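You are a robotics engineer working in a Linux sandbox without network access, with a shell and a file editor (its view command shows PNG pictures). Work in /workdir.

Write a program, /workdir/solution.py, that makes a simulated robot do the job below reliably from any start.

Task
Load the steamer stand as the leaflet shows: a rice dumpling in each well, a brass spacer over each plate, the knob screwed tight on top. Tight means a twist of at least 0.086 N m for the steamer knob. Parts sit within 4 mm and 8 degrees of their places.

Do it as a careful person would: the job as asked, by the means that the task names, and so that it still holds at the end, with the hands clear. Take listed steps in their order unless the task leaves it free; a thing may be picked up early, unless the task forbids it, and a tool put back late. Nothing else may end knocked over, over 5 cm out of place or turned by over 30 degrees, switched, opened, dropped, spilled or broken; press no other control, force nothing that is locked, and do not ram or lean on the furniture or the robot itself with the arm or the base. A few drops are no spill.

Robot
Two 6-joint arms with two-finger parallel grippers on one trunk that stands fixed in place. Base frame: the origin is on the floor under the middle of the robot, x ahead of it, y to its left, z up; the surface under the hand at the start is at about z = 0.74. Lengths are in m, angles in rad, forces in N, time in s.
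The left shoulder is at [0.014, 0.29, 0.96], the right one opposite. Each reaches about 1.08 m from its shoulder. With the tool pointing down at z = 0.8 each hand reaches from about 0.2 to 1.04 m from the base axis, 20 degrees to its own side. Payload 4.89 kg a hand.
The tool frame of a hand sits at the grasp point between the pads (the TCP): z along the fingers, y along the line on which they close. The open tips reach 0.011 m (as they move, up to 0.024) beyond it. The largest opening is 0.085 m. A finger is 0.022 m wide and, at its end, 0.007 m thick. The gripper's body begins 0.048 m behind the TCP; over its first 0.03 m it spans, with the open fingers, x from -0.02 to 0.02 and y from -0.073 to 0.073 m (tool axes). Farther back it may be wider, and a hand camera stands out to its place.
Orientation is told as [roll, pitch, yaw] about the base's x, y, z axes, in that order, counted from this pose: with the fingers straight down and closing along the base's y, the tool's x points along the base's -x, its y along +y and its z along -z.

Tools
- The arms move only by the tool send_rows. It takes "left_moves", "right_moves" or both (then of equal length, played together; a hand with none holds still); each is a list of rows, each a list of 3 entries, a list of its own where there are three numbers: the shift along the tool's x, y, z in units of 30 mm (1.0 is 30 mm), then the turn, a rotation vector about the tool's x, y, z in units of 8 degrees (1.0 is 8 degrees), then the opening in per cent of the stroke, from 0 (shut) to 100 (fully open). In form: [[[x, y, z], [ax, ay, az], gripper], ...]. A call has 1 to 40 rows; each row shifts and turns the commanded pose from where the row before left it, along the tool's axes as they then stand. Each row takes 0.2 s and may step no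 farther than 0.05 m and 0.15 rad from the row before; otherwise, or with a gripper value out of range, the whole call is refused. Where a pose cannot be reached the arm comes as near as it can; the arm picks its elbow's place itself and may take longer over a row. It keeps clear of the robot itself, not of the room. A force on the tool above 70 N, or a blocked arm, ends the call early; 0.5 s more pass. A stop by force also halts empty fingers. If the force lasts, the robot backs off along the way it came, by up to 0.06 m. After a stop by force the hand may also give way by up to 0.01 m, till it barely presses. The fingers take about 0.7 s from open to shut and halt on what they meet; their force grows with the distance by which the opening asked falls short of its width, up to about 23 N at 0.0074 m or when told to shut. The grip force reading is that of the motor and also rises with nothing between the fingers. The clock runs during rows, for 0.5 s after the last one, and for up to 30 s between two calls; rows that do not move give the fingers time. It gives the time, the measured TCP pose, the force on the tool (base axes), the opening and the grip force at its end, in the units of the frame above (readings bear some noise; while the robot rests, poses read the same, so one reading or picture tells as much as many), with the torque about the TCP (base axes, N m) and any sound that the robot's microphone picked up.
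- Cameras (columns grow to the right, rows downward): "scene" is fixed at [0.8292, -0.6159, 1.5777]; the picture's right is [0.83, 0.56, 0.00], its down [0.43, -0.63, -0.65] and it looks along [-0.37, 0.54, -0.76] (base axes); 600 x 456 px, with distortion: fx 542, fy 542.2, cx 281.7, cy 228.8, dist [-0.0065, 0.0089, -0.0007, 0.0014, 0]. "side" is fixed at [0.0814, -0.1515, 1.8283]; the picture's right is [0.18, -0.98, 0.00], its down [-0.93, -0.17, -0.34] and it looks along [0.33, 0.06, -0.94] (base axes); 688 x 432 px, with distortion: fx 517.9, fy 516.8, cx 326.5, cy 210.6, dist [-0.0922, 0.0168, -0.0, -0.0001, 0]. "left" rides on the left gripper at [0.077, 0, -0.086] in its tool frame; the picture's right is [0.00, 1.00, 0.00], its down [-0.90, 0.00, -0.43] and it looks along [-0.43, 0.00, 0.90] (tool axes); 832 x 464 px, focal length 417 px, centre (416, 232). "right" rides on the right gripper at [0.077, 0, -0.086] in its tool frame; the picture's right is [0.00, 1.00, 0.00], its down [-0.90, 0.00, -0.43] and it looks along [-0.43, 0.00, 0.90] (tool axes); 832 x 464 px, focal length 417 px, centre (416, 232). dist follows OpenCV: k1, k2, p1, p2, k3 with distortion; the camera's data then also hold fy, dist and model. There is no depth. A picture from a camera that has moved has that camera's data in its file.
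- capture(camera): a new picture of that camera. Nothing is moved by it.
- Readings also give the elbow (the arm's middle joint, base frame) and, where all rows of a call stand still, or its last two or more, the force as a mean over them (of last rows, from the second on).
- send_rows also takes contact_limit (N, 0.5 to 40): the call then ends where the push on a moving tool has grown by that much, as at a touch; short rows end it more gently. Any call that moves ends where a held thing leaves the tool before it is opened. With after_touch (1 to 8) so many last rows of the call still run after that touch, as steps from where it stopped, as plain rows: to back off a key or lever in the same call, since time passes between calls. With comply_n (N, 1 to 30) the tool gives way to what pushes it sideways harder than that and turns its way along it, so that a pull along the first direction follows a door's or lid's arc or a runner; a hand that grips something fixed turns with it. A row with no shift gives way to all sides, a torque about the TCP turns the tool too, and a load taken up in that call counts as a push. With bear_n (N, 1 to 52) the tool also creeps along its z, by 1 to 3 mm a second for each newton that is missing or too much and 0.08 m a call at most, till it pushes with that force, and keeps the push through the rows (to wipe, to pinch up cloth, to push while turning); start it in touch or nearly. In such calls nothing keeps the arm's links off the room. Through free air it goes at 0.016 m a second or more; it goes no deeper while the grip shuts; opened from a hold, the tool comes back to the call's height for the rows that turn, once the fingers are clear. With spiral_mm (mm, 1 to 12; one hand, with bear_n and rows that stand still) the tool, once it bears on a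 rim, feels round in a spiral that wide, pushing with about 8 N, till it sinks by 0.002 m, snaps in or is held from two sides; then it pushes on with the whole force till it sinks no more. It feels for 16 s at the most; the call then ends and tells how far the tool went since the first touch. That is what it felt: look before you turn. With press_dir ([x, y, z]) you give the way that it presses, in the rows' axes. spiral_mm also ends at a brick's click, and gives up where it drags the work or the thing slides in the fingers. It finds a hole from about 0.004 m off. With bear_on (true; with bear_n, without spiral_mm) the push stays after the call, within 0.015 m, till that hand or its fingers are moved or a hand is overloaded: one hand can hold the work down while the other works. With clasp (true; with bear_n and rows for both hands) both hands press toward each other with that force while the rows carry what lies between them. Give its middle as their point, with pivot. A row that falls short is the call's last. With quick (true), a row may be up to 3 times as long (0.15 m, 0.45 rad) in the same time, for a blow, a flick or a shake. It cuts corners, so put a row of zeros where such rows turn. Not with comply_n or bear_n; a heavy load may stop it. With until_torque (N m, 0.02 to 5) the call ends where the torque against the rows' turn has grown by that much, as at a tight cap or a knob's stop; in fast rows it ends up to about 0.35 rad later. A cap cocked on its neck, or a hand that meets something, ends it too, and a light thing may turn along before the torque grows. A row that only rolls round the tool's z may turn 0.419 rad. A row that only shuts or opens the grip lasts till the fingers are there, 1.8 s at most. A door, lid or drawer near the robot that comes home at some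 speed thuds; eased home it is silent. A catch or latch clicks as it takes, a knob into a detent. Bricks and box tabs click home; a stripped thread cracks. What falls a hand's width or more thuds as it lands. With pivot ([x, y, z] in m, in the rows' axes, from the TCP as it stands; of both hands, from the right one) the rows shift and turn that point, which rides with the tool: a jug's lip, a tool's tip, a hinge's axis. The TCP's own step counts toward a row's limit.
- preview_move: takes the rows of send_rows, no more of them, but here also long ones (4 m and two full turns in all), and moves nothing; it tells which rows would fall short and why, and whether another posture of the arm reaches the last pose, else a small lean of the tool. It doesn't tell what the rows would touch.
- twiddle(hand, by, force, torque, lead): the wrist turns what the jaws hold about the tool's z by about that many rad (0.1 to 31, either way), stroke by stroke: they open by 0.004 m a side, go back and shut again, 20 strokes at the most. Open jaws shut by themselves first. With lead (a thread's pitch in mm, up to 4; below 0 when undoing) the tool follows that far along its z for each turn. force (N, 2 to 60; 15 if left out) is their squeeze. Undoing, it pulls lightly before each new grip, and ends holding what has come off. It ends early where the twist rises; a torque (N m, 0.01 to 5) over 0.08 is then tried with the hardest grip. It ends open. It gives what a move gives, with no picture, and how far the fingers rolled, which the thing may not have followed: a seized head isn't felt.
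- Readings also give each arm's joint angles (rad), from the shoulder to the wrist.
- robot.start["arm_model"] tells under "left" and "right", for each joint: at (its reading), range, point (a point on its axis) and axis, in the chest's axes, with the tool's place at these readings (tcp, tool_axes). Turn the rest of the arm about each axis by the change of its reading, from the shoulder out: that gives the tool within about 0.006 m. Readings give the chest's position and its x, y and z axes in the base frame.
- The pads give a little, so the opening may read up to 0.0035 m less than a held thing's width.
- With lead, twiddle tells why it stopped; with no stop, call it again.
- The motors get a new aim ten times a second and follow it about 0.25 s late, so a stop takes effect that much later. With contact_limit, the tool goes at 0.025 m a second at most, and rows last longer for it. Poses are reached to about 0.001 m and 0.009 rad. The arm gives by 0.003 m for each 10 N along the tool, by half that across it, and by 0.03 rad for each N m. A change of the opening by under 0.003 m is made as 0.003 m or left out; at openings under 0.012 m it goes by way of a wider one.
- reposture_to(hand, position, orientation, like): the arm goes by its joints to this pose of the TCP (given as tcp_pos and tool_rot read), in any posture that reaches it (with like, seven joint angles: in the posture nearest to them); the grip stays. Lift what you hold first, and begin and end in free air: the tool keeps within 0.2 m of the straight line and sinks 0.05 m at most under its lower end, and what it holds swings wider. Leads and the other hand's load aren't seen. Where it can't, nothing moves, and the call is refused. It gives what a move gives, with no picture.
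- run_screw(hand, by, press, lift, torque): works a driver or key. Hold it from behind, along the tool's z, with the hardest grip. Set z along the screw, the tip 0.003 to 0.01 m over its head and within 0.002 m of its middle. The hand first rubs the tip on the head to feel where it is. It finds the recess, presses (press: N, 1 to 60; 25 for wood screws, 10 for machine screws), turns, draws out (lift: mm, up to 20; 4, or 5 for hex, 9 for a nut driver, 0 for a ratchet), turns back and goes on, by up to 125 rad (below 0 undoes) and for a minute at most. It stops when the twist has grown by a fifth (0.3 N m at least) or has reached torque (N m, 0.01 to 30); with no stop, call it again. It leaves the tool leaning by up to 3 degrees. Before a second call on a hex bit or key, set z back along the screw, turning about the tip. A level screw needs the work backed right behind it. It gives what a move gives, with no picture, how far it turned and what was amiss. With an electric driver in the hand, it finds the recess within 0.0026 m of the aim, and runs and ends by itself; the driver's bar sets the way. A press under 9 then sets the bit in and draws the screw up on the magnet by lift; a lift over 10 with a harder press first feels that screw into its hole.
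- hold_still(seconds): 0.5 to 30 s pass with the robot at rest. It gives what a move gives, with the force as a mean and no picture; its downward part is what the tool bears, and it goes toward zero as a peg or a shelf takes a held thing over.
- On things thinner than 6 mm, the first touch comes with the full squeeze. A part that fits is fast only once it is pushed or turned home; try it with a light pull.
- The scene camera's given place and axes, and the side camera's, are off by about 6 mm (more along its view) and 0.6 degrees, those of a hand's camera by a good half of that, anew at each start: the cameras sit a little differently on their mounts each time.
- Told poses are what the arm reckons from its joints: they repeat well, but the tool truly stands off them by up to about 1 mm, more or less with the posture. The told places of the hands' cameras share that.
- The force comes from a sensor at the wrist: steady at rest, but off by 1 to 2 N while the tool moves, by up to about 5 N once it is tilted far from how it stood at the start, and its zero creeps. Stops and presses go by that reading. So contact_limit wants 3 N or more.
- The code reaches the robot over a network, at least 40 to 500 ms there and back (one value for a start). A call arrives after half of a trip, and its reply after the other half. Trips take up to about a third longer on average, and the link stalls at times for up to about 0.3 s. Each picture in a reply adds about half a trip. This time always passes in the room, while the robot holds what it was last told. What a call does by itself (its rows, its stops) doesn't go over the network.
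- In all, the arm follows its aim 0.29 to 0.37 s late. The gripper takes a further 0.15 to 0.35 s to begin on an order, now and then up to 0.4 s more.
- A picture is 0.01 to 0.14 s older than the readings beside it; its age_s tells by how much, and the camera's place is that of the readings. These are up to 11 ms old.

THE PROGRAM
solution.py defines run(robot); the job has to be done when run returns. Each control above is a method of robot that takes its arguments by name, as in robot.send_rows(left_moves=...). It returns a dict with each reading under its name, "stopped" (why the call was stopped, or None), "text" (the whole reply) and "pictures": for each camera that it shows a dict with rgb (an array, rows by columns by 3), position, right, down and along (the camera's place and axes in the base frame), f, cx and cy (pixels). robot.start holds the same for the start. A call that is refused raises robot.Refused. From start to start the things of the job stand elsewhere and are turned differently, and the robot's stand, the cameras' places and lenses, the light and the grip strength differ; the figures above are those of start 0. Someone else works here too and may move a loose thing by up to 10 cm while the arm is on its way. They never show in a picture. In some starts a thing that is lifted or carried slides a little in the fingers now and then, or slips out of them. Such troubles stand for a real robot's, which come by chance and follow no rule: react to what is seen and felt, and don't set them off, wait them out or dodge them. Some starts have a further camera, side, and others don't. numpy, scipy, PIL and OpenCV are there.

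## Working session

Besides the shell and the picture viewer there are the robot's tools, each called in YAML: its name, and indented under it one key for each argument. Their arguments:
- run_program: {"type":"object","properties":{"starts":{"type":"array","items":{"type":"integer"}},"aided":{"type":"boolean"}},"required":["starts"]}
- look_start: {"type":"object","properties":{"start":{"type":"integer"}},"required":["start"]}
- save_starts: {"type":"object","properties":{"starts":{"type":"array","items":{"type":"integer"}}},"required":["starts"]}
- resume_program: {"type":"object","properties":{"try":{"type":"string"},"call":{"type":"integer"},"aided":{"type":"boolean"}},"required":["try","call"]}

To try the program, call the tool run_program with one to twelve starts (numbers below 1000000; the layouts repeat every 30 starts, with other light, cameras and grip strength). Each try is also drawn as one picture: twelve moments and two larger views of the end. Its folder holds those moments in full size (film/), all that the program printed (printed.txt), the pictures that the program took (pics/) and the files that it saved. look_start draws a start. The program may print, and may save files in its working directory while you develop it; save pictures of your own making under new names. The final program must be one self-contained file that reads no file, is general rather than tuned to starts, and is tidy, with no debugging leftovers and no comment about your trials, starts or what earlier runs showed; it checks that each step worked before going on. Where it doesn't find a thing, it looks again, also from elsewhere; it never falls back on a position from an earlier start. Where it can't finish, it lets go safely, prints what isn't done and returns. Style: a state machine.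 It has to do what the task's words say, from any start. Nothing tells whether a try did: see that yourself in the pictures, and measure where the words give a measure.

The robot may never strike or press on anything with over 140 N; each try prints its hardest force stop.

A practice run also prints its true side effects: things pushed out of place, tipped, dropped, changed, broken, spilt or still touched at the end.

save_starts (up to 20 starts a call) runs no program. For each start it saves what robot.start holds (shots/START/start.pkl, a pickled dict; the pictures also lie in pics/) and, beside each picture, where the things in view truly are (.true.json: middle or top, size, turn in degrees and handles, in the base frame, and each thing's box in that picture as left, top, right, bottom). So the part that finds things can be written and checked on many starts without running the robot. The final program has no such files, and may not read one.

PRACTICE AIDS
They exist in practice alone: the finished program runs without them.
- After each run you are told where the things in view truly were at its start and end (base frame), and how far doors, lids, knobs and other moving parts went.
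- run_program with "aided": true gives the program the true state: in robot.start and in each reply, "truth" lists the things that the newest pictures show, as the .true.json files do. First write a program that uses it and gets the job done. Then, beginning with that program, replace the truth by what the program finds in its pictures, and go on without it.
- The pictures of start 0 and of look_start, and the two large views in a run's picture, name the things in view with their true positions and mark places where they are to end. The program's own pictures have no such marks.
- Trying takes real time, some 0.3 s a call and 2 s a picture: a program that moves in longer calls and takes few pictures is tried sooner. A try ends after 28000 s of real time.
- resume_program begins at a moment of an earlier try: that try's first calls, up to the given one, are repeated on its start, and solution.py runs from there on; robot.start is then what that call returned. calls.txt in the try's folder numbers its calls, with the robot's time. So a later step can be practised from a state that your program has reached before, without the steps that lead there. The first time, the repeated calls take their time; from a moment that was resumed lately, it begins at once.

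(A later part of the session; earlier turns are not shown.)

run_program:
  starts: [3,5,11,13,23,29]
  aided: true

```text
start 3: the program ran to its end; ended at 39 s after 26 calls; force stops 0; side effects: none; picture: runs/009_start3/film.png
truly, at the start (base frame, m): steamer stand middle [0.544, 0.066, 0.819], turned 94.0 degrees; steamer plate middle [0.436, 0.5, 0.762], turned 158.0 degrees; rice dumpling middle [0.483, -0.074, 0.761], turned -144.0 degrees; rice dumpling middle [0.438, -0.162, 0.761], turned 85.0 degrees; rice dumpling middle [0.456, -0.239, 0.761], turned 152.0 degrees; brass spacer middle [0.362, -0.165, 0.753], turned -166.0 degrees; steamer plate middle [0.412, 0.246, 0.762], turned -68.0 degrees; rice dumpling middle [0.559, -0.125, 0.761], turned -30.0 degrees; rice dumpling middle [0.538, -0.183, 0.761], turned 115.0 degrees; rice dumpling middle [0.523, -0.253, 0.761], turned 152.0 degrees; brass spacer middle [0.401, -0.123, 0.753], turned 78.0 degrees; steamer plate middle [0.649, 0.399, 0.762], turned -174.0 degrees; rice dumpling middle [0.636, -0.101, 0.761], turned -18.0 degrees; rice dumpling middle [0.606, -0.197, 0.761], turned 115.0 degrees; rice dumpling middle [0.591, -0.268, 0.761], turned 152.0 degrees; brass spacer middle [0.336, -0.093, 0.749], turned 1.0 degrees
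truly, at the end (base frame, m): steamer stand middle [0.544, 0.066, 0.819], turned 94.0 degrees; steamer plate middle [0.436, 0.5, 0.762], turned 158.0 degrees; rice dumpling middle [0.483, -0.074, 0.761], turned -144.0 degrees; rice dumpling middle [0.438, -0.162, 0.761], turned 85.0 degrees; rice dumpling middle [0.456, -0.239, 0.761], turned 152.0 degrees; brass spacer middle [0.362, -0.165, 0.753], turned -166.0 degrees; steamer plate middle [0.412, 0.246, 0.762], turned -68.0 degrees; rice dumpling middle [0.559, -0.125, 0.761], turned -30.0 degrees; rice dumpling middle [0.538, -0.183, 0.761], turned 115.0 degrees; rice dumpling middle [0.523, -0.253, 0.761], turned 152.0 degrees; brass spacer middle [0.401, -0.123, 0.753], turned 78.0 degrees; steamer plate middle [0.649, 0.399, 0.762], turned -174.0 degrees; rice dumpling middle [0.636, -0.101, 0.761], turned -18.0 degrees; rice dumpling middle [0.606, -0.197, 0.761], turned 115.0 degrees; rice dumpling middle [0.591, -0.268, 0.761], turned 152.0 degrees; brass spacer middle [0.336, -0.093, 0.749], turned 1.0 degrees
 'tilt': 0, 'foot_top_z': [0.74, 0.758]}], 'pictures': {}}
{'stopped': None, 'text': 'every row is in reach', 'every row is in reach': '', 'truth': [{'name': 'steamer stand', 'centre': [0.544, 0.066, 0.819], 'size': [0.12, 0.12, 0.159], 'yaw': 94.0, 'tilt': 0, 'foot_top_z': [0.74, 0.899]}, {'name': 'steamer plate', 'centre': [0.436, 0.5, 0.762], 'size': [0.15, 0.148, 0.028], 'yaw': 158.0, 'tilt': 10, 'foot_top_z': [0.73, 0.793]}, {'name': 'rice dumpling', 'centre': [0.483, -0.074, 0.761], 'size': [0.037, 0.037, 0.035], 'yaw': -144.0, 'tilt': 0, 'foot_top_z': [0.744, 0.779]}, {'name': 'rice dumpling', 'centre': [0.438, -0.162, 0.761], 'size': [0.037, 0.037, 0.035], 'yaw': 85.0, 'tilt': 0, 'foot_top_z':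 [0.744, 0.779]}, {'name': 'rice dumpling', 'centre': [0.456, -0.239, 0.761], 'size': [0.037, 0.037, 0.035], 'yaw': 152.0, 'tilt': 0, 'foot_top_z': [0.744, 0.779]}, {'name': 'brass spacer', 'centre': [0.362, -0.165, 0.753], 'size': [0.022, 0.022, 0.018], 'yaw': -166.0, 'tilt': 0, 'foot_top_z': [0.744, 0.762]}, {'name': 'steamer plate', 'centre': [0.412, 0.246, 0.762], 'size': [0.15, 0.148, 0.028], 'yaw': -68.0, 'tilt': 0, 'foot_top_z': [0.748, 0.776]}, {'name': 'rice dumpling', 'centre': [0.559, -0.125, 0.761], 'size': [0.037, 0.037, 0.035], 'yaw': -30.0, 'tilt': 0, 'foot_top_z': [0.744, 0.779]}, {'name': 'rice dumpling', 'centre': [0.538, -0.183, 0.761], 'size': [0.037, 0.037, 0.035], 'yaw': 115.0, 'tilt': 0, 'foot_top_z': [0.744, 0.779]}, {'name': 'rice dumpling', 'centre': [0.523, -0.253, 0.761], 'size': [0.037, 0.037, 0.035], 'yaw': 152.0, 'tilt': 0, 'foot_top_z': [0.744, 0.779]}, {'name': 'brass spacer', 'centre': [0.401, -0.123, 0.753], 'size': [0.022, 0.022, 0.018], 'yaw': 78.0, 'tilt': 0, 'foot_top_z': [0.744, 0.762]}, {'name': 'steamer plate', 'centre': [0.649, 0.399, 0.762], 'size': [0.15, 0.148, 0.028], 'yaw': -174.0, 'tilt': 0, 'foot_top_z': [0.748, 0.776]}, {'name': 'rice dumpling', 'centre': [0.636, -0.101, 0.761], 'size': [0.037, 0.037, 0.035], 'yaw': -18.0, 'tilt': 0, 'foot_top_z': [0.744, 0.779]}, {'name': 'rice dumpling', 'centre': [0.606, -0.197, 0.761], 'size': [0.037, 0.037, 0.035], 'yaw': 115.0, 'tilt': 0, 'foot_top_z': [0.744, 0.779]}, {'name': 'rice dumpling', 'centre': [0.591, -0.268, 0.761], 'size': [0.037, 0.037, 0.035], 'yaw': 152.0, 'tilt': 0, 'foot_top_z': [0.744, 0.779]}, {'name': 'brass spacer', 'centre': [0.336, -0.093, 0.749], 'size': [0.022, 0.022, 0.018], 'yaw': 1.0, 'tilt': 0, 'foot_top_z': [0.74, 0.758]}], 'pictures': {}}

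start 5: the program ran to its end; ended at 31 s after 26 calls; force stops 0; side effects: none; picture: runs/009_start5/film.png
truly, at the start (base frame, m): steamer stand middle [0.478, 0.042, 0.819], turned -170.0 degrees; steamer plate middle [0.32, 0.422, 0.762], turned -96.0 degrees; rice dumpling middle [0.36, -0.109, 0.761], turned -22.0 degrees; rice dumpling middle [0.37, -0.175, 0.761], turned 127.0 degrees; rice dumpling middle [0.321, -0.272, 0.761], turned -65.0 degrees; brass spacer middle [0.294, -0.075, 0.753], turned -147.0 degrees; steamer plate middle [0.303, 0.253, 0.762], turned -76.0 degrees; rice dumpling middle [0.439, -0.103, 0.761], turned 90.0 degrees; rice dumpling middle [0.439, -0.175, 0.761], turned 127.0 degrees; rice dumpling middle [0.439, -0.247, 0.761], turned 164.0 degrees; brass spacer middle [0.292, -0.145, 0.753], turned 90.0 degrees; steamer plate middle [0.473, 0.321, 0.762], turned -56.0 degrees; rice dumpling middle [0.514, -0.074, 0.761], turned -50.0 degrees; rice dumpling middle [0.501, -0.163, 0.761], turned 17.0 degrees; rice dumpling middle [0.508, -0.265, 0.761], turned -127.0 degrees; brass spacer middle [0.292, -0.199, 0.753], turned 90.0 degrees
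truly, at the end (base frame, m): steamer stand middle [0.443, 0.079, 0.819], turned -173.0 degrees; steamer plate middle [0.32, 0.422, 0.762], turned -96.0 degrees; rice dumpling middle [0.36, -0.109, 0.761], turned -22.0 degrees; rice dumpling middle [0.37, -0.175, 0.761], turned 127.0 degrees; rice dumpling middle [0.321, -0.272, 0.761], turned -65.0 degrees; brass spacer middle [0.294, -0.075, 0.753], turned -147.0 degrees; steamer plate middle [0.303, 0.253, 0.762], turned -76.0 degrees; rice dumpling middle [0.439, -0.103, 0.761], turned 90.0 degrees; rice dumpling middle [0.439, -0.175, 0.761], turned 127.0 degrees; rice dumpling middle [0.439, -0.247, 0.761], turned 164.0 degrees; brass spacer middle [0.292, -0.145, 0.753], turned 90.0 degrees; steamer plate middle [0.473, 0.321, 0.762], turned -56.0 degrees; rice dumpling middle [0.514, -0.074, 0.761], turned -50.0 degrees; rice dumpling middle [0.501, -0.163, 0.761], turned 17.0 degrees; rice dumpling middle [0.508, -0.265, 0.761], turned -127.0 degrees; brass spacer middle [0.292, -0.199, 0.753], turned 90.0 degrees
tilt': 0, 'foot_top_z': [0.744, 0.762]}], 'pictures': {}}
{'stopped': None, 'text': 'every row is in reach', 'every row is in reach': '', 'truth': [{'name': 'steamer stand', 'centre': [0.443, 0.079, 0.819], 'size': [0.12, 0.12, 0.159], 'yaw': -173.0, 'tilt': 0, 'foot_top_z': [0.74, 0.899]}, {'name': 'steamer plate', 'centre': [0.32, 0.422, 0.762], 'size': [0.15, 0.148, 0.028], 'yaw': -96.0, 'tilt': 0, 'foot_top_z': [0.748, 0.776]}, {'name': 'rice dumpling', 'centre': [0.36, -0.109, 0.761], 'size': [0.037, 0.037, 0.035], 'yaw': -22.0, 'tilt': 0, 'foot_top_z': [0.744, 0.779]}, {'name': 'rice dumpling', 'centre': [0.37, -0.175, 0.761], 'size': [0.037, 0.037, 0.035], 'yaw': 127.0, 'tilt': 0, 'foot_top_z':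 [0.744, 0.779]}, {'name': 'rice dumpling', 'centre': [0.321, -0.272, 0.761], 'size': [0.037, 0.037, 0.035], 'yaw': -65.0, 'tilt': 0, 'foot_top_z': [0.744, 0.779]}, {'name': 'brass spacer', 'centre': [0.294, -0.075, 0.753], 'size': [0.022, 0.022, 0.018], 'yaw': -147.0, 'tilt': 0, 'foot_top_z': [0.744, 0.762]}, {'name': 'steamer plate', 'centre': [0.303, 0.253, 0.762], 'size': [0.15, 0.148, 0.028], 'yaw': -76.0, 'tilt': 0, 'foot_top_z': [0.748, 0.776]}, {'name': 'rice dumpling', 'centre': [0.439, -0.103, 0.761], 'size': [0.037, 0.037, 0.035], 'yaw': 90.0, 'tilt': 0, 'foot_top_z': [0.744, 0.779]}, {'name': 'rice dumpling', 'centre': [0.439, -0.175, 0.761], 'size': [0.037, 0.037, 0.035], 'yaw': 127.0, 'tilt': 0, 'foot_top_z': [0.744, 0.779]}, {'name': 'rice dumpling', 'centre': [0.439, -0.247, 0.761], 'size': [0.037, 0.037, 0.035], 'yaw': 164.0, 'tilt': 0, 'foot_top_z': [0.744, 0.779]}, {'name': 'brass spacer', 'centre': [0.292, -0.145, 0.753], 'size': [0.022, 0.022, 0.018], 'yaw': 90.0, 'tilt': 0, 'foot_top_z': [0.744, 0.762]}, {'name': 'steamer plate', 'centre': [0.473, 0.321, 0.762], 'size': [0.15, 0.148, 0.028], 'yaw': -56.0, 'tilt': 0, 'foot_top_z': [0.748, 0.776]}, {'name': 'rice dumpling', 'centre': [0.514, -0.074, 0.761], 'size': [0.037, 0.037, 0.035], 'yaw': -50.0, 'tilt': 0, 'foot_top_z': [0.744, 0.779]}, {'name': 'rice dumpling', 'centre': [0.501, -0.163, 0.761], 'size': [0.037, 0.037, 0.035], 'yaw': 17.0, 'tilt': 0, 'foot_top_z': [0.744, 0.779]}, {'name': 'rice dumpling', 'centre': [0.508, -0.265, 0.761], 'size': [0.037, 0.037, 0.035], 'yaw': -127.0, 'tilt': 0, 'foot_top_z': [0.744, 0.779]}, {'name': 'brass spacer', 'centre': [0.292, -0.199, 0.753], 'size': [0.022, 0.022, 0.018], 'yaw': 90.0, 'tilt': 0, 'foot_top_z': [0.744, 0.762]}], 'pictures': {}}

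start 11: the program ran to its end; ended at 33 s after 26 calls; force stops 0; side effects: none; picture: runs/009_start11/film.png
truly, at the start (base frame, m): steamer stand middle [0.436, 0.049, 0.819], turned -161.0 degrees; steamer plate middle [0.328, 0.417, 0.762], turned -95.0 degrees; rice dumpling middle [0.343, -0.079, 0.761], turned 151.0 degrees; rice dumpling middle [0.351, -0.183, 0.761], turned -34.0 degrees; rice dumpling middle [0.359, -0.277, 0.761], turned 123.0 degrees; brass spacer middle [0.292, -0.091, 0.753], turned 90.0 degrees; steamer plate middle [0.314, 0.247, 0.762], turned -75.0 degrees; rice dumpling middle [0.412, -0.103, 0.761], turned -47.0 degrees; rice dumpling middle [0.439, -0.175, 0.761], turned 127.0 degrees; rice dumpling middle [0.439, -0.247, 0.761], turned 164.0 degrees; brass spacer middle [0.226, -0.183, 0.749], turned 135.0 degrees; steamer plate middle [0.482, 0.319, 0.762], turned -55.0 degrees; rice dumpling middle [0.537, -0.073, 0.762], turned 72.0 degrees; rice dumpling middle [0.508, -0.175, 0.761], turned 127.0 degrees; rice dumpling middle [0.508, -0.247, 0.761], turned 164.0 degrees; brass spacer middle [0.292, -0.199, 0.753], turned 90.0 degrees
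truly, at the end (base frame, m): steamer stand middle [0.436, 0.049, 0.819], turned -161.0 degrees; steamer plate middle [0.328, 0.417, 0.762], turned -95.0 degrees; rice dumpling middle [0.343, -0.079, 0.761], turned 151.0 degrees; rice dumpling middle [0.351, -0.183, 0.761], turned -34.0 degrees; rice dumpling middle [0.359, -0.277, 0.761], turned 123.0 degrees; brass spacer middle [0.292, -0.091, 0.753], turned 90.0 degrees; steamer plate middle [0.314, 0.247, 0.762], turned -75.0 degrees; rice dumpling middle [0.412, -0.103, 0.761], turned -47.0 degrees; rice dumpling middle [0.439, -0.175, 0.761], turned 127.0 degrees; rice dumpling middle [0.439, -0.247, 0.761], turned 164.0 degrees; brass spacer middle [0.226, -0.183, 0.749], turned 135.0 degrees; steamer plate middle [0.482, 0.319, 0.762], turned -55.0 degrees; rice dumpling middle [0.537, -0.073, 0.762], turned 72.0 degrees; rice dumpling middle [0.508, -0.175, 0.761], turned 127.0 degrees; rice dumpling middle [0.508, -0.247, 0.761], turned 164.0 degrees; brass spacer middle [0.292, -0.199, 0.753], turned 90.0 degrees
ilt': 0, 'foot_top_z': [0.744, 0.762]}], 'pictures': {}}
{'stopped': None, 'text': 'every row is in reach', 'every row is in reach': '', 'truth': [{'name': 'steamer stand', 'centre': [0.436, 0.049, 0.819], 'size': [0.12, 0.12, 0.159], 'yaw': -161.0, 'tilt': 0, 'foot_top_z': [0.74, 0.899]}, {'name': 'steamer plate', 'centre': [0.328, 0.417, 0.762], 'size': [0.15, 0.148, 0.028], 'yaw': -95.0, 'tilt': 0, 'foot_top_z': [0.748, 0.776]}, {'name': 'rice dumpling', 'centre': [0.343, -0.079, 0.761], 'size': [0.037, 0.037, 0.035], 'yaw': 151.0, 'tilt': 0, 'foot_top_z': [0.744, 0.779]}, {'name': 'rice dumpling', 'centre': [0.351, -0.183, 0.761], 'size': [0.037, 0.037, 0.035], 'yaw': -34.0, 'tilt': 0, 'foot_top_z':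 [0.744, 0.779]}, {'name': 'rice dumpling', 'centre': [0.359, -0.277, 0.761], 'size': [0.037, 0.037, 0.035], 'yaw': 123.0, 'tilt': 0, 'foot_top_z': [0.744, 0.779]}, {'name': 'brass spacer', 'centre': [0.292, -0.091, 0.753], 'size': [0.022, 0.022, 0.018], 'yaw': 90.0, 'tilt': 0, 'foot_top_z': [0.744, 0.762]}, {'name': 'steamer plate', 'centre': [0.314, 0.247, 0.762], 'size': [0.15, 0.148, 0.028], 'yaw': -75.0, 'tilt': 0, 'foot_top_z': [0.748, 0.776]}, {'name': 'rice dumpling', 'centre': [0.412, -0.103, 0.761], 'size': [0.037, 0.037, 0.035], 'yaw': -47.0, 'tilt': 0, 'foot_top_z': [0.744, 0.779]}, {'name': 'rice dumpling', 'centre': [0.439, -0.175, 0.761], 'size': [0.037, 0.037, 0.035], 'yaw': 127.0, 'tilt': 0, 'foot_top_z': [0.744, 0.779]}, {'name': 'rice dumpling', 'centre': [0.439, -0.247, 0.761], 'size': [0.037, 0.037, 0.035], 'yaw': 164.0, 'tilt': 0, 'foot_top_z': [0.744, 0.779]}, {'name': 'brass spacer', 'centre': [0.226, -0.183, 0.749], 'size': [0.022, 0.022, 0.018], 'yaw': 135.0, 'tilt': 0, 'foot_top_z': [0.74, 0.758]}, {'name': 'steamer plate', 'centre': [0.482, 0.319, 0.762], 'size': [0.15, 0.148, 0.028], 'yaw': -55.0, 'tilt': 0, 'foot_top_z': [0.748, 0.776]}, {'name': 'rice dumpling', 'centre': [0.537, -0.073, 0.762], 'size': [0.037, 0.037, 0.035], 'yaw': 72.0, 'tilt': 4, 'foot_top_z': [0.743, 0.781]}, {'name': 'rice dumpling', 'centre': [0.508, -0.175, 0.761], 'size': [0.037, 0.037, 0.035], 'yaw': 127.0, 'tilt': 0, 'foot_top_z': [0.744, 0.779]}, {'name': 'rice dumpling', 'centre': [0.508, -0.247, 0.761], 'size': [0.037, 0.037, 0.035], 'yaw': 164.0, 'tilt': 0, 'foot_top_z': [0.744, 0.779]}, {'name': 'brass spacer', 'centre': [0.292, -0.199, 0.753], 'size': [0.022, 0.022, 0.018], 'yaw': 90.0, 'tilt': 0, 'foot_top_z': [0.744, 0.762]}], 'pictures': {}}

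start 13: the program ran to its end; ended at 34 s after 26 calls; force stops 0; side effects: none; picture: runs/009_start13/film.png
truly, at the start (base frame, m): steamer stand middle [0.794, 0.033, 0.819], turned -96.0 degrees; steamer plate middle [0.726, 0.415, 0.762], turned -88.0 degrees; rice dumpling middle [0.77, -0.103, 0.761], turned 90.0 degrees; rice dumpling middle [0.77, -0.175, 0.761], turned 127.0 degrees; rice dumpling middle [0.77, -0.247, 0.761], turned 164.0 degrees; brass spacer middle [0.692, -0.091, 0.753], turned 90.0 degrees; steamer plate middle [0.731, 0.245, 0.762], turned -68.0 degrees; rice dumpling middle [0.839, -0.103, 0.761], turned 90.0 degrees; rice dumpling middle [0.839, -0.175, 0.761], turned 127.0 degrees; rice dumpling middle [0.841, -0.264, 0.761], turned -134.0 degrees; brass spacer middle [0.692, -0.145, 0.753], turned 90.0 degrees; steamer plate middle [0.89, 0.335, 0.762], turned -48.0 degrees; rice dumpling middle [0.908, -0.103, 0.761], turned 90.0 degrees; rice dumpling middle [0.908, -0.175, 0.761], turned 127.0 degrees; rice dumpling middle [0.908, -0.247, 0.761], turned 164.0 degrees; brass spacer middle [0.692, -0.199, 0.753], turned 90.0 degrees
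truly, at the end (base frame, m): steamer stand middle [0.794, 0.033, 0.819], turned -96.0 degrees; steamer plate middle [0.726, 0.415, 0.762], turned -88.0 degrees; rice dumpling middle [0.752, -0.127, 0.761], turned 91.0 degrees; rice dumpling middle [0.77, -0.175, 0.761], turned 127.0 degrees; rice dumpling middle [0.77, -0.247, 0.761], turned 164.0 degrees; brass spacer middle [0.692, -0.091, 0.753], turned 90.0 degrees; steamer plate middle [0.731, 0.245, 0.762], turned -68.0 degrees; rice dumpling middle [0.839, -0.103, 0.761], turned 90.0 degrees; rice dumpling middle [0.839, -0.175, 0.761], turned 127.0 degrees; rice dumpling middle [0.841, -0.264, 0.761], turned -134.0 degrees; brass spacer middle [0.692, -0.145, 0.753], turned 90.0 degrees; steamer plate middle [0.89, 0.335, 0.762], turned -48.0 degrees; rice dumpling middle [0.908, -0.103, 0.761], turned 90.0 degrees; rice dumpling middle [0.908, -0.175, 0.761], turned 127.0 degrees; rice dumpling middle [0.908, -0.247, 0.761], turned 164.0 degrees; brass spacer middle [0.692, -0.199, 0.753], turned 90.0 degrees
0, 'tilt': 0, 'foot_top_z': [0.744, 0.762]}], 'pictures': {}}
{'stopped': None, 'text': 'every row is in reach', 'every row is in reach': '', 'truth': [{'name': 'steamer stand', 'centre': [0.794, 0.033, 0.819], 'size': [0.12, 0.12, 0.159], 'yaw': -96.0, 'tilt': 0, 'foot_top_z': [0.74, 0.899]}, {'name': 'steamer plate', 'centre': [0.726, 0.415, 0.762], 'size': [0.15, 0.148, 0.028], 'yaw': -88.0, 'tilt': 0, 'foot_top_z': [0.748, 0.776]}, {'name': 'rice dumpling', 'centre': [0.752, -0.127, 0.761], 'size': [0.037, 0.037, 0.035], 'yaw': 91.0, 'tilt': 0, 'foot_top_z': [0.744, 0.779]}, {'name': 'rice dumpling', 'centre': [0.77, -0.175, 0.761], 'size': [0.037, 0.037, 0.035], 'yaw': 127.0, 'tilt': 0, 'foot_top_z':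 [0.744, 0.779]}, {'name': 'rice dumpling', 'centre': [0.77, -0.247, 0.761], 'size': [0.037, 0.037, 0.035], 'yaw': 164.0, 'tilt': 0, 'foot_top_z': [0.744, 0.779]}, {'name': 'brass spacer', 'centre': [0.692, -0.091, 0.753], 'size': [0.022, 0.022, 0.018], 'yaw': 90.0, 'tilt': 0, 'foot_top_z': [0.744, 0.762]}, {'name': 'steamer plate', 'centre': [0.731, 0.245, 0.762], 'size': [0.15, 0.148, 0.028], 'yaw': -68.0, 'tilt': 0, 'foot_top_z': [0.748, 0.776]}, {'name': 'rice dumpling', 'centre': [0.839, -0.103, 0.761], 'size': [0.037, 0.037, 0.035], 'yaw': 90.0, 'tilt': 0, 'foot_top_z': [0.744, 0.779]}, {'name': 'rice dumpling', 'centre': [0.839, -0.175, 0.761], 'size': [0.037, 0.037, 0.035], 'yaw': 127.0, 'tilt': 0, 'foot_top_z': [0.744, 0.779]}, {'name': 'rice dumpling', 'centre': [0.841, -0.264, 0.761], 'size': [0.037, 0.037, 0.035], 'yaw': -134.0, 'tilt': 0, 'foot_top_z': [0.744, 0.779]}, {'name': 'brass spacer', 'centre': [0.692, -0.145, 0.753], 'size': [0.022, 0.022, 0.018], 'yaw': 90.0, 'tilt': 0, 'foot_top_z': [0.744, 0.762]}, {'name': 'steamer plate', 'centre': [0.89, 0.335, 0.762], 'size': [0.15, 0.148, 0.028], 'yaw': -48.0, 'tilt': 0, 'foot_top_z': [0.748, 0.776]}, {'name': 'rice dumpling', 'centre': [0.908, -0.103, 0.761], 'size': [0.037, 0.037, 0.035], 'yaw': 90.0, 'tilt': 0, 'foot_top_z': [0.744, 0.779]}, {'name': 'rice dumpling', 'centre': [0.908, -0.175, 0.761], 'size': [0.037, 0.037, 0.035], 'yaw': 127.0, 'tilt': 0, 'foot_top_z': [0.744, 0.779]}, {'name': 'rice dumpling', 'centre': [0.908, -0.247, 0.761], 'size': [0.037, 0.037, 0.035], 'yaw': 164.0, 'tilt': 0, 'foot_top_z': [0.744, 0.779]}, {'name': 'brass spacer', 'centre': [0.692, -0.199, 0.753], 'size': [0.022, 0.022, 0.018], 'yaw': 90.0, 'tilt': 0, 'foot_top_z': [0.744, 0.762]}], 'pictures': {}}

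start 23: the program ran to its end; ended at 30 s after 26 calls; force stops 0; side effects: none; picture: runs/009_start23/film.png
truly, at the start (base frame, m): steamer stand middle [0.498, 0.0, 0.819], turned -92.0 degrees; steamer plate middle [0.37, 0.376, 0.762], turned -90.0 degrees; rice dumpling middle [0.309, -0.137, 0.761], turned -106.0 degrees; rice dumpling middle [0.412, -0.222, 0.761], turned 128.0 degrees; rice dumpling middle [0.412, -0.294, 0.761], turned 165.0 degrees; brass spacer middle [0.359, -0.136, 0.753], turned 36.0 degrees; steamer plate middle [0.37, 0.206, 0.762], turned -70.0 degrees; rice dumpling middle [0.472, -0.133, 0.761], turned -30.0 degrees; rice dumpling middle [0.481, -0.221, 0.761], turned 128.0 degrees; rice dumpling middle [0.515, -0.286, 0.761], turned 105.0 degrees; brass spacer middle [0.357, -0.206, 0.753], turned -177.0 degrees; steamer plate middle [0.532, 0.291, 0.762], turned -50.0 degrees; rice dumpling middle [0.574, -0.151, 0.761], turned -135.0 degrees; rice dumpling middle [0.55, -0.22, 0.761], turned 128.0 degrees; rice dumpling middle [0.576, -0.32, 0.761], turned -32.0 degrees; brass spacer middle [0.317, -0.213, 0.753], turned -38.0 degrees
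truly, at the end (base frame, m): steamer stand middle [0.498, 0.0, 0.819], turned -92.0 degrees; steamer plate middle [0.37, 0.376, 0.762], turned -90.0 degrees; rice dumpling middle [0.309, -0.137, 0.761], turned -106.0 degrees; rice dumpling middle [0.412, -0.222, 0.761], turned 128.0 degrees; rice dumpling middle [0.412, -0.294, 0.761], turned 165.0 degrees; brass spacer middle [0.359, -0.136, 0.753], turned 36.0 degrees; steamer plate middle [0.37, 0.206, 0.762], turned -70.0 degrees; rice dumpling middle [0.472, -0.133, 0.761], turned -30.0 degrees; rice dumpling middle [0.481, -0.221, 0.761], turned 128.0 degrees; rice dumpling middle [0.515, -0.286, 0.761], turned 105.0 degrees; brass spacer middle [0.357, -0.206, 0.753], turned -177.0 degrees; steamer plate middle [0.532, 0.291, 0.762], turned -50.0 degrees; rice dumpling middle [0.574, -0.151, 0.761], turned -135.0 degrees; rice dumpling middle [0.55, -0.22, 0.761], turned 128.0 degrees; rice dumpling middle [0.576, -0.32, 0.761], turned -32.0 degrees; brass spacer middle [0.317, -0.213, 0.753], turned -38.0 degrees
'tilt': 0, 'foot_top_z': [0.744, 0.762]}], 'pictures': {}}
{'stopped': None, 'text': 'every row is in reach', 'every row is in reach': '', 'truth': [{'name': 'steamer stand', 'centre': [0.498, 0.0, 0.819], 'size': [0.12, 0.12, 0.159], 'yaw': -92.0, 'tilt': 0, 'foot_top_z': [0.74, 0.899]}, {'name': 'steamer plate', 'centre': [0.37, 0.376, 0.762], 'size': [0.15, 0.148, 0.028], 'yaw': -90.0, 'tilt': 0, 'foot_top_z': [0.748, 0.776]}, {'name': 'rice dumpling', 'centre': [0.309, -0.137, 0.761], 'size': [0.037, 0.037, 0.035], 'yaw': -106.0, 'tilt': 0, 'foot_top_z': [0.744, 0.779]}, {'name': 'rice dumpling', 'centre': [0.412, -0.222, 0.761], 'size': [0.037, 0.037, 0.035], 'yaw': 128.0, 'tilt': 0, 'foot_top_z':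 [0.744, 0.779]}, {'name': 'rice dumpling', 'centre': [0.412, -0.294, 0.761], 'size': [0.037, 0.037, 0.035], 'yaw': 165.0, 'tilt': 0, 'foot_top_z': [0.744, 0.779]}, {'name': 'brass spacer', 'centre': [0.359, -0.136, 0.753], 'size': [0.022, 0.022, 0.018], 'yaw': 36.0, 'tilt': 0, 'foot_top_z': [0.744, 0.762]}, {'name': 'steamer plate', 'centre': [0.37, 0.206, 0.762], 'size': [0.15, 0.148, 0.028], 'yaw': -70.0, 'tilt': 0, 'foot_top_z': [0.748, 0.776]}, {'name': 'rice dumpling', 'centre': [0.472, -0.133, 0.761], 'size': [0.037, 0.037, 0.035], 'yaw': -30.0, 'tilt': 0, 'foot_top_z': [0.744, 0.779]}, {'name': 'rice dumpling', 'centre': [0.481, -0.221, 0.761], 'size': [0.037, 0.037, 0.035], 'yaw': 128.0, 'tilt': 0, 'foot_top_z': [0.744, 0.779]}, {'name': 'rice dumpling', 'centre': [0.515, -0.286, 0.761], 'size': [0.037, 0.037, 0.035], 'yaw': 105.0, 'tilt': 0, 'foot_top_z': [0.744, 0.779]}, {'name': 'brass spacer', 'centre': [0.357, -0.206, 0.753], 'size': [0.022, 0.022, 0.018], 'yaw': -177.0, 'tilt': 0, 'foot_top_z': [0.744, 0.762]}, {'name': 'steamer plate', 'centre': [0.532, 0.291, 0.762], 'size': [0.15, 0.148, 0.028], 'yaw': -50.0, 'tilt': 0, 'foot_top_z': [0.748, 0.776]}, {'name': 'rice dumpling', 'centre': [0.574, -0.151, 0.761], 'size': [0.037, 0.037, 0.035], 'yaw': -135.0, 'tilt': 0, 'foot_top_z': [0.744, 0.779]}, {'name': 'rice dumpling', 'centre': [0.55, -0.22, 0.761], 'size': [0.037, 0.037, 0.035], 'yaw': 128.0, 'tilt': 0, 'foot_top_z': [0.744, 0.779]}, {'name': 'rice dumpling', 'centre': [0.576, -0.32, 0.761], 'size': [0.037, 0.037, 0.035], 'yaw': -32.0, 'tilt': 0, 'foot_top_z': [0.744, 0.779]}, {'name': 'brass spacer', 'centre': [0.317, -0.213, 0.753], 'size': [0.022, 0.022, 0.018], 'yaw': -38.0, 'tilt': 0, 'foot_top_z': [0.744, 0.762]}], 'pictures': {}}

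start 29: the program ran to its end; ended at 34 s after 26 calls; force stops 0; side effects: none; picture: runs/009_start29/film.png
truly, at the start (base frame, m): steamer stand middle [0.503, -0.05, 0.819], turned -93.0 degrees; steamer plate middle [0.37, 0.328, 0.762], turned -96.0 degrees; rice dumpling middle [0.42, -0.203, 0.761], turned 90.0 degrees; rice dumpling middle [0.42, -0.275, 0.761], turned 127.0 degrees; rice dumpling middle [0.429, -0.368, 0.761], turned -96.0 degrees; brass spacer middle [0.319, -0.201, 0.753], turned -156.0 degrees; steamer plate middle [0.353, 0.158, 0.762], turned -76.0 degrees; rice dumpling middle [0.489, -0.203, 0.761], turned 90.0 degrees; rice dumpling middle [0.501, -0.257, 0.761], turned -76.0 degrees; rice dumpling middle [0.489, -0.347, 0.761], turned 164.0 degrees; brass spacer middle [0.342, -0.245, 0.753], turned 90.0 degrees; steamer plate middle [0.523, 0.227, 0.762], turned -56.0 degrees; rice dumpling middle [0.583, -0.182, 0.761], turned 106.0 degrees; rice dumpling middle [0.582, -0.261, 0.761], turned -156.0 degrees; rice dumpling middle [0.579, -0.364, 0.761], turned -159.0 degrees; brass spacer middle [0.282, -0.285, 0.749], turned -39.0 degrees
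truly, at the end (base frame, m): steamer stand middle [0.503, -0.05, 0.819], turned -93.0 degrees; steamer plate middle [0.37, 0.328, 0.762], turned -96.0 degrees; rice dumpling middle [0.42, -0.203, 0.761], turned 90.0 degrees; rice dumpling middle [0.42, -0.275, 0.761], turned 127.0 degrees; rice dumpling middle [0.429, -0.368, 0.761], turned -96.0 degrees; brass spacer middle [0.319, -0.201, 0.753], turned -156.0 degrees; steamer plate middle [0.353, 0.158, 0.762], turned -76.0 degrees; rice dumpling middle [0.489, -0.203, 0.761], turned 90.0 degrees; rice dumpling middle [0.501, -0.257, 0.761], turned -76.0 degrees; rice dumpling middle [0.489, -0.347, 0.761], turned 164.0 degrees; brass spacer middle [0.342, -0.245, 0.753], turned 90.0 degrees; steamer plate middle [0.523, 0.227, 0.762], turned -56.0 degrees; rice dumpling middle [0.583, -0.182, 0.761], turned 106.0 degrees; rice dumpling middle [0.582, -0.261, 0.761], turned -156.0 degrees; rice dumpling middle [0.579, -0.364, 0.761], turned -159.0 degrees; brass spacer middle [0.282, -0.285, 0.749], turned -39.0 degrees
'tilt': 0, 'foot_top_z': [0.74, 0.758]}], 'pictures': {}}
{'stopped': None, 'text': 'every row is in reach', 'every row is in reach': '', 'truth': [{'name': 'steamer stand', 'centre': [0.503, -0.05, 0.819], 'size': [0.12, 0.12, 0.159], 'yaw': -93.0, 'tilt': 0, 'foot_top_z': [0.74, 0.899]}, {'name': 'steamer plate', 'centre': [0.37, 0.328, 0.762], 'size': [0.15, 0.148, 0.028], 'yaw': -96.0, 'tilt': 0, 'foot_top_z': [0.748, 0.776]}, {'name': 'rice dumpling', 'centre': [0.42, -0.203, 0.761], 'size': [0.037, 0.037, 0.035], 'yaw': 90.0, 'tilt': 0, 'foot_top_z': [0.744, 0.779]}, {'name': 'rice dumpling', 'centre': [0.42, -0.275, 0.761], 'size': [0.037, 0.037, 0.035], 'yaw': 127.0, 'tilt': 0, 'foot_top_z':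 [0.744, 0.779]}, {'name': 'rice dumpling', 'centre': [0.429, -0.368, 0.761], 'size': [0.037, 0.037, 0.035], 'yaw': -96.0, 'tilt': 0, 'foot_top_z': [0.744, 0.779]}, {'name': 'brass spacer', 'centre': [0.319, -0.201, 0.753], 'size': [0.022, 0.022, 0.018], 'yaw': -156.0, 'tilt': 0, 'foot_top_z': [0.744, 0.762]}, {'name': 'steamer plate', 'centre': [0.353, 0.158, 0.762], 'size': [0.15, 0.148, 0.028], 'yaw': -76.0, 'tilt': 0, 'foot_top_z': [0.748, 0.776]}, {'name': 'rice dumpling', 'centre': [0.489, -0.203, 0.761], 'size': [0.037, 0.037, 0.035], 'yaw': 90.0, 'tilt': 0, 'foot_top_z': [0.744, 0.779]}, {'name': 'rice dumpling', 'centre': [0.501, -0.257, 0.761], 'size': [0.037, 0.037, 0.035], 'yaw': -76.0, 'tilt': 0, 'foot_top_z': [0.744, 0.779]}, {'name': 'rice dumpling', 'centre': [0.489, -0.347, 0.761], 'size': [0.037, 0.037, 0.035], 'yaw': 164.0, 'tilt': 0, 'foot_top_z': [0.744, 0.779]}, {'name': 'brass spacer', 'centre': [0.342, -0.245, 0.753], 'size': [0.022, 0.022, 0.018], 'yaw': 90.0, 'tilt': 0, 'foot_top_z': [0.744, 0.762]}, {'name': 'steamer plate', 'centre': [0.523, 0.227, 0.762], 'size': [0.15, 0.148, 0.028], 'yaw': -56.0, 'tilt': 0, 'foot_top_z': [0.748, 0.776]}, {'name': 'rice dumpling', 'centre': [0.583, -0.182, 0.761], 'size': [0.037, 0.037, 0.035], 'yaw': 106.0, 'tilt': 0, 'foot_top_z': [0.744, 0.779]}, {'name': 'rice dumpling', 'centre': [0.582, -0.261, 0.761], 'size': [0.037, 0.037, 0.035], 'yaw': -156.0, 'tilt': 0, 'foot_top_z': [0.744, 0.779]}, {'name': 'rice dumpling', 'centre': [0.579, -0.364, 0.761], 'size': [0.037, 0.037, 0.035], 'yaw': -159.0, 'tilt': 0, 'foot_top_z': [0.744, 0.779]}, {'name': 'brass spacer', 'centre': [0.282, -0.285, 0.749], 'size': [0.022, 0.022, 0.018], 'yaw': -39.0, 'tilt': 0, 'foot_top_z': [0.74, 0.758]}], 'pictures': {}}
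```

```bash
ls /workdir/runs
```

```text
003_start0
004_start0
005_start0
006_start0
007_start0
008_start0
009_start11
009_start13
009_start23
009_start29
009_start3
009_start5
```

```bash
cd /workdir; ls; cat dev/base.py; cat dev/sheet.py; cat dev/e5.py; ls runs
```

```text
dev
pics
runs
shots
solution.py
start0
view
import math, pickle, time
import numpy as np, cv2
from scipy.spatial.transform import Rotation as Rot
R0 = np.diag([-1.0, 1.0, -1.0])
def rot_of(rpy): return Rot.from_euler('xyz', rpy).as_matrix() @ R0
def tool(yaw, tilt=0.0):
    """tilt>0: fingers point away from the camera side"""
    return Rot.from_euler('z', yaw, degrees=True).as_matrix() @ Rot.from_euler('y', -tilt, degrees=True).as_matrix() @ R0
LOG=[]
class Arm:
    def __init__(s, robot, side):
        s.robot, s.side = robot, side
        s.open = 100.0
        s.upd(robot.start)
    def upd(s, r):
        s.r = r
        s.p = np.array(r[s.side+'_tcp_pos']); s.R = rot_of(r[s.side+'_tool_rot'])
        s.f = np.array(r[s.side+'_force']); s.t = np.array(r[s.side+'_torque'])
        s.w = r[s.side+'_gripper_width']; s.gf = r[s.side+'_gripper_force']
    def show(s, tag=''):
        r=s.r
        print(f"{tag} t={r['time_s']} p={r[s.side+'_tcp_pos']} rot={r[s.side+'_tool_rot']} F={r[s.side+'_force']} T={r[s.side+'_torque']} w={s.w} gf={s.gf} stop={r['stopped']} pics={list(r.get('pictures',{}))}")
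    def rows(s, p, R, step=0.04, astep=0.13, p0=None, R0_=None):
        p0 = s.p if p0 is None else p0; Ra = s.R if R0_ is None else R0_
        rv = Rot.from_matrix(Ra.T @ R).as_rotvec()
        n = max(1, int(math.ceil(np.linalg.norm(p-p0)/step)), int(math.ceil(np.linalg.norm(rv)/astep)))
        out=[]
        for i in range(n):
            Ri = Ra @ Rot.from_rotvec(rv*i/n).as_matrix()
            out.append([list(map(float, Ri.T @ (p-p0)/n/0.03)), list(map(float, np.degrees(rv/n)/8)), float(s.open)])
        return out
    def send(s, rows, **kw):
        r = s.robot.send_rows(**{s.side+'_moves': rows}, **kw); s.upd(r); return r
    def go(s, p, R=None, step=0.04, **kw):
        p=np.array(p,float); R = s.R if R is None else R
        rows = s.rows(p, R, step)
        while rows:
            r = s.send(rows[:40], **kw); rows = rows[40:]
        return r
    def grip(s, w, n=1):
        s.open = float(np.clip(w/0.085*100,0,100))
        return s.send([[[0,0,0],[0,0,0],s.open]]*n)
    def snap(s, tag, cam=None):
        cam = cam or s.side
        r = s.robot.capture(camera=cam)
        pic = r['pictures'][cam]
        LOG.append((tag, cam, {k:v for k,v in s.r.items() if k not in ('pictures','text')}, pic, r.get('truth')))
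        return pic
    def look(s, target, dist, yaw, tilt):
        R = tool(yaw, tilt)
        along = R @ np.array([-0.429,0,0.903])
        cam = np.array(target) - along*dist
        return s.go(cam - R @ np.array([0.077,0,-0.086]), R)
def dump():
    pickle.dump(LOG, open('log.pkl','wb'))
def things(r, name):
    return [t for t in r['truth'] if t['name']==name]

CN=Rot.from_matrix(np.array([[0,1,0],[-0.903,0,-0.429],[-0.429,0,0.903]]).T).as_matrix()
def campose(pic):
    C=Rot.from_matrix(np.stack([pic['right'],pic['down'],pic['along']],1)).as_matrix()
    R=C@CN.T
    return pic['position']-R@np.array([0.077,0,-0.0866]), R
np.set_printoptions(precision=2,suppress=True,linewidth=160)
import pickle, cv2, numpy as np, sys
def load(run):
    L=pickle.load(open(f'/workdir/runs/{run}/log.pkl','rb')); return {x[0]:x for x in L}
def sheet(D,names,out,cols=2,crop=None,s=1.0,gamma=1.0):
    ims=[]
    for n in names:
        im=D[n][3]['rgb'][::-1,::-1,::-1]
        if crop: im=im[crop[1]:crop[3],crop[0]:crop[2]]
        im=cv2.resize(np.ascontiguousarray(im),None,fx=s,fy=s,interpolation=cv2.INTER_CUBIC if s>=1 else cv2.INTER_AREA)
        im=np.clip((im/255.)**gamma*255,0,255).astype(np.uint8)
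        cv2.putText(im,n,(4,16),0,0.55,(0,255,255),1); ims.append(im)
    while len(ims)%cols: ims.append(ims[0]*0)
    cv2.imwrite(out,np.vstack([np.hstack(ims[i:i+cols]) for i in range(0,len(ims),cols)]))
def fwd(yaw): return np.array([math.cos(math.radians(yaw)),math.sin(math.radians(yaw)),0])
Z=np.array([0,0,1.0])
def run(robot):
    L=Arm(robot,'left'); R=Arm(robot,'right')
    S=np.array(things(robot.start,'steamer stand')[0]['centre']); S[2]=0
    ds=np.array([t['centre'] for t in things(robot.start,'rice dumpling')]); sp=np.array([t['centre'] for t in things(robot.start,'brass spacer')])
    pl=np.array([t['centre'] for t in things(robot.start,'steamer plate')])
    T=ds.mean(0)-[0.045,0,0]; B=pl.mean(0)
    R.go([0.5,-0.3,1.12],tool(0,0)); L.go([0.5,0.3,1.12],tool(0,0))
    R.look(T,0.42,0,-20); R.snap('tray')
    L.look(B,0.42,0,-20); L.snap('board')
    P=pl[np.argmin(np.linalg.norm(pl[:,:2]-[0.5,0.25],axis=1))]
    az=math.degrees(math.atan2(P[1]-0.42,P[0]-0.06))
    for i,(dy,ti) in enumerate(((0,-20),(75,5),(-75,5),(-30,25))):
        L.look(P,0.24,az+dy,ti); L.snap(f'cal{i}'); print([k for k in L.r if 'reach' in k],end=' ')
    L.go([L.p[0],L.p[1],0.98])
        L.go(S-0.09*fwd(-50)+0.04*s*fwd(40)+Z*0.965,tool(-50,37)); L.snap(f'stand{i}')
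    d=ds[0]; R.go([d[0],d[1],0.95],tool(20,0)); R.go([d[0],d[1],0.84]); R.snap('dump')
    d=sp[0]; R.go([d[0]+0.02,d[1],0.86],tool(60,-5)); R.snap('spac')
    r=robot.preview_move(right_moves=[[[0,0,-2],[0,0,0],100],[[0,0,0],[0,0,20],100],[[0,-30,0],[0,0,0],100]]); print(r)
    r=robot.preview_move(right_moves=[[[0,0,-2],[0,0,0],100]]); print(r)
    dump()
003_start0
004_start0
005_start0
006_start0
007_start0
008_start0
009_start11
009_start13
009_start23
009_start29
009_start3
009_start5
```

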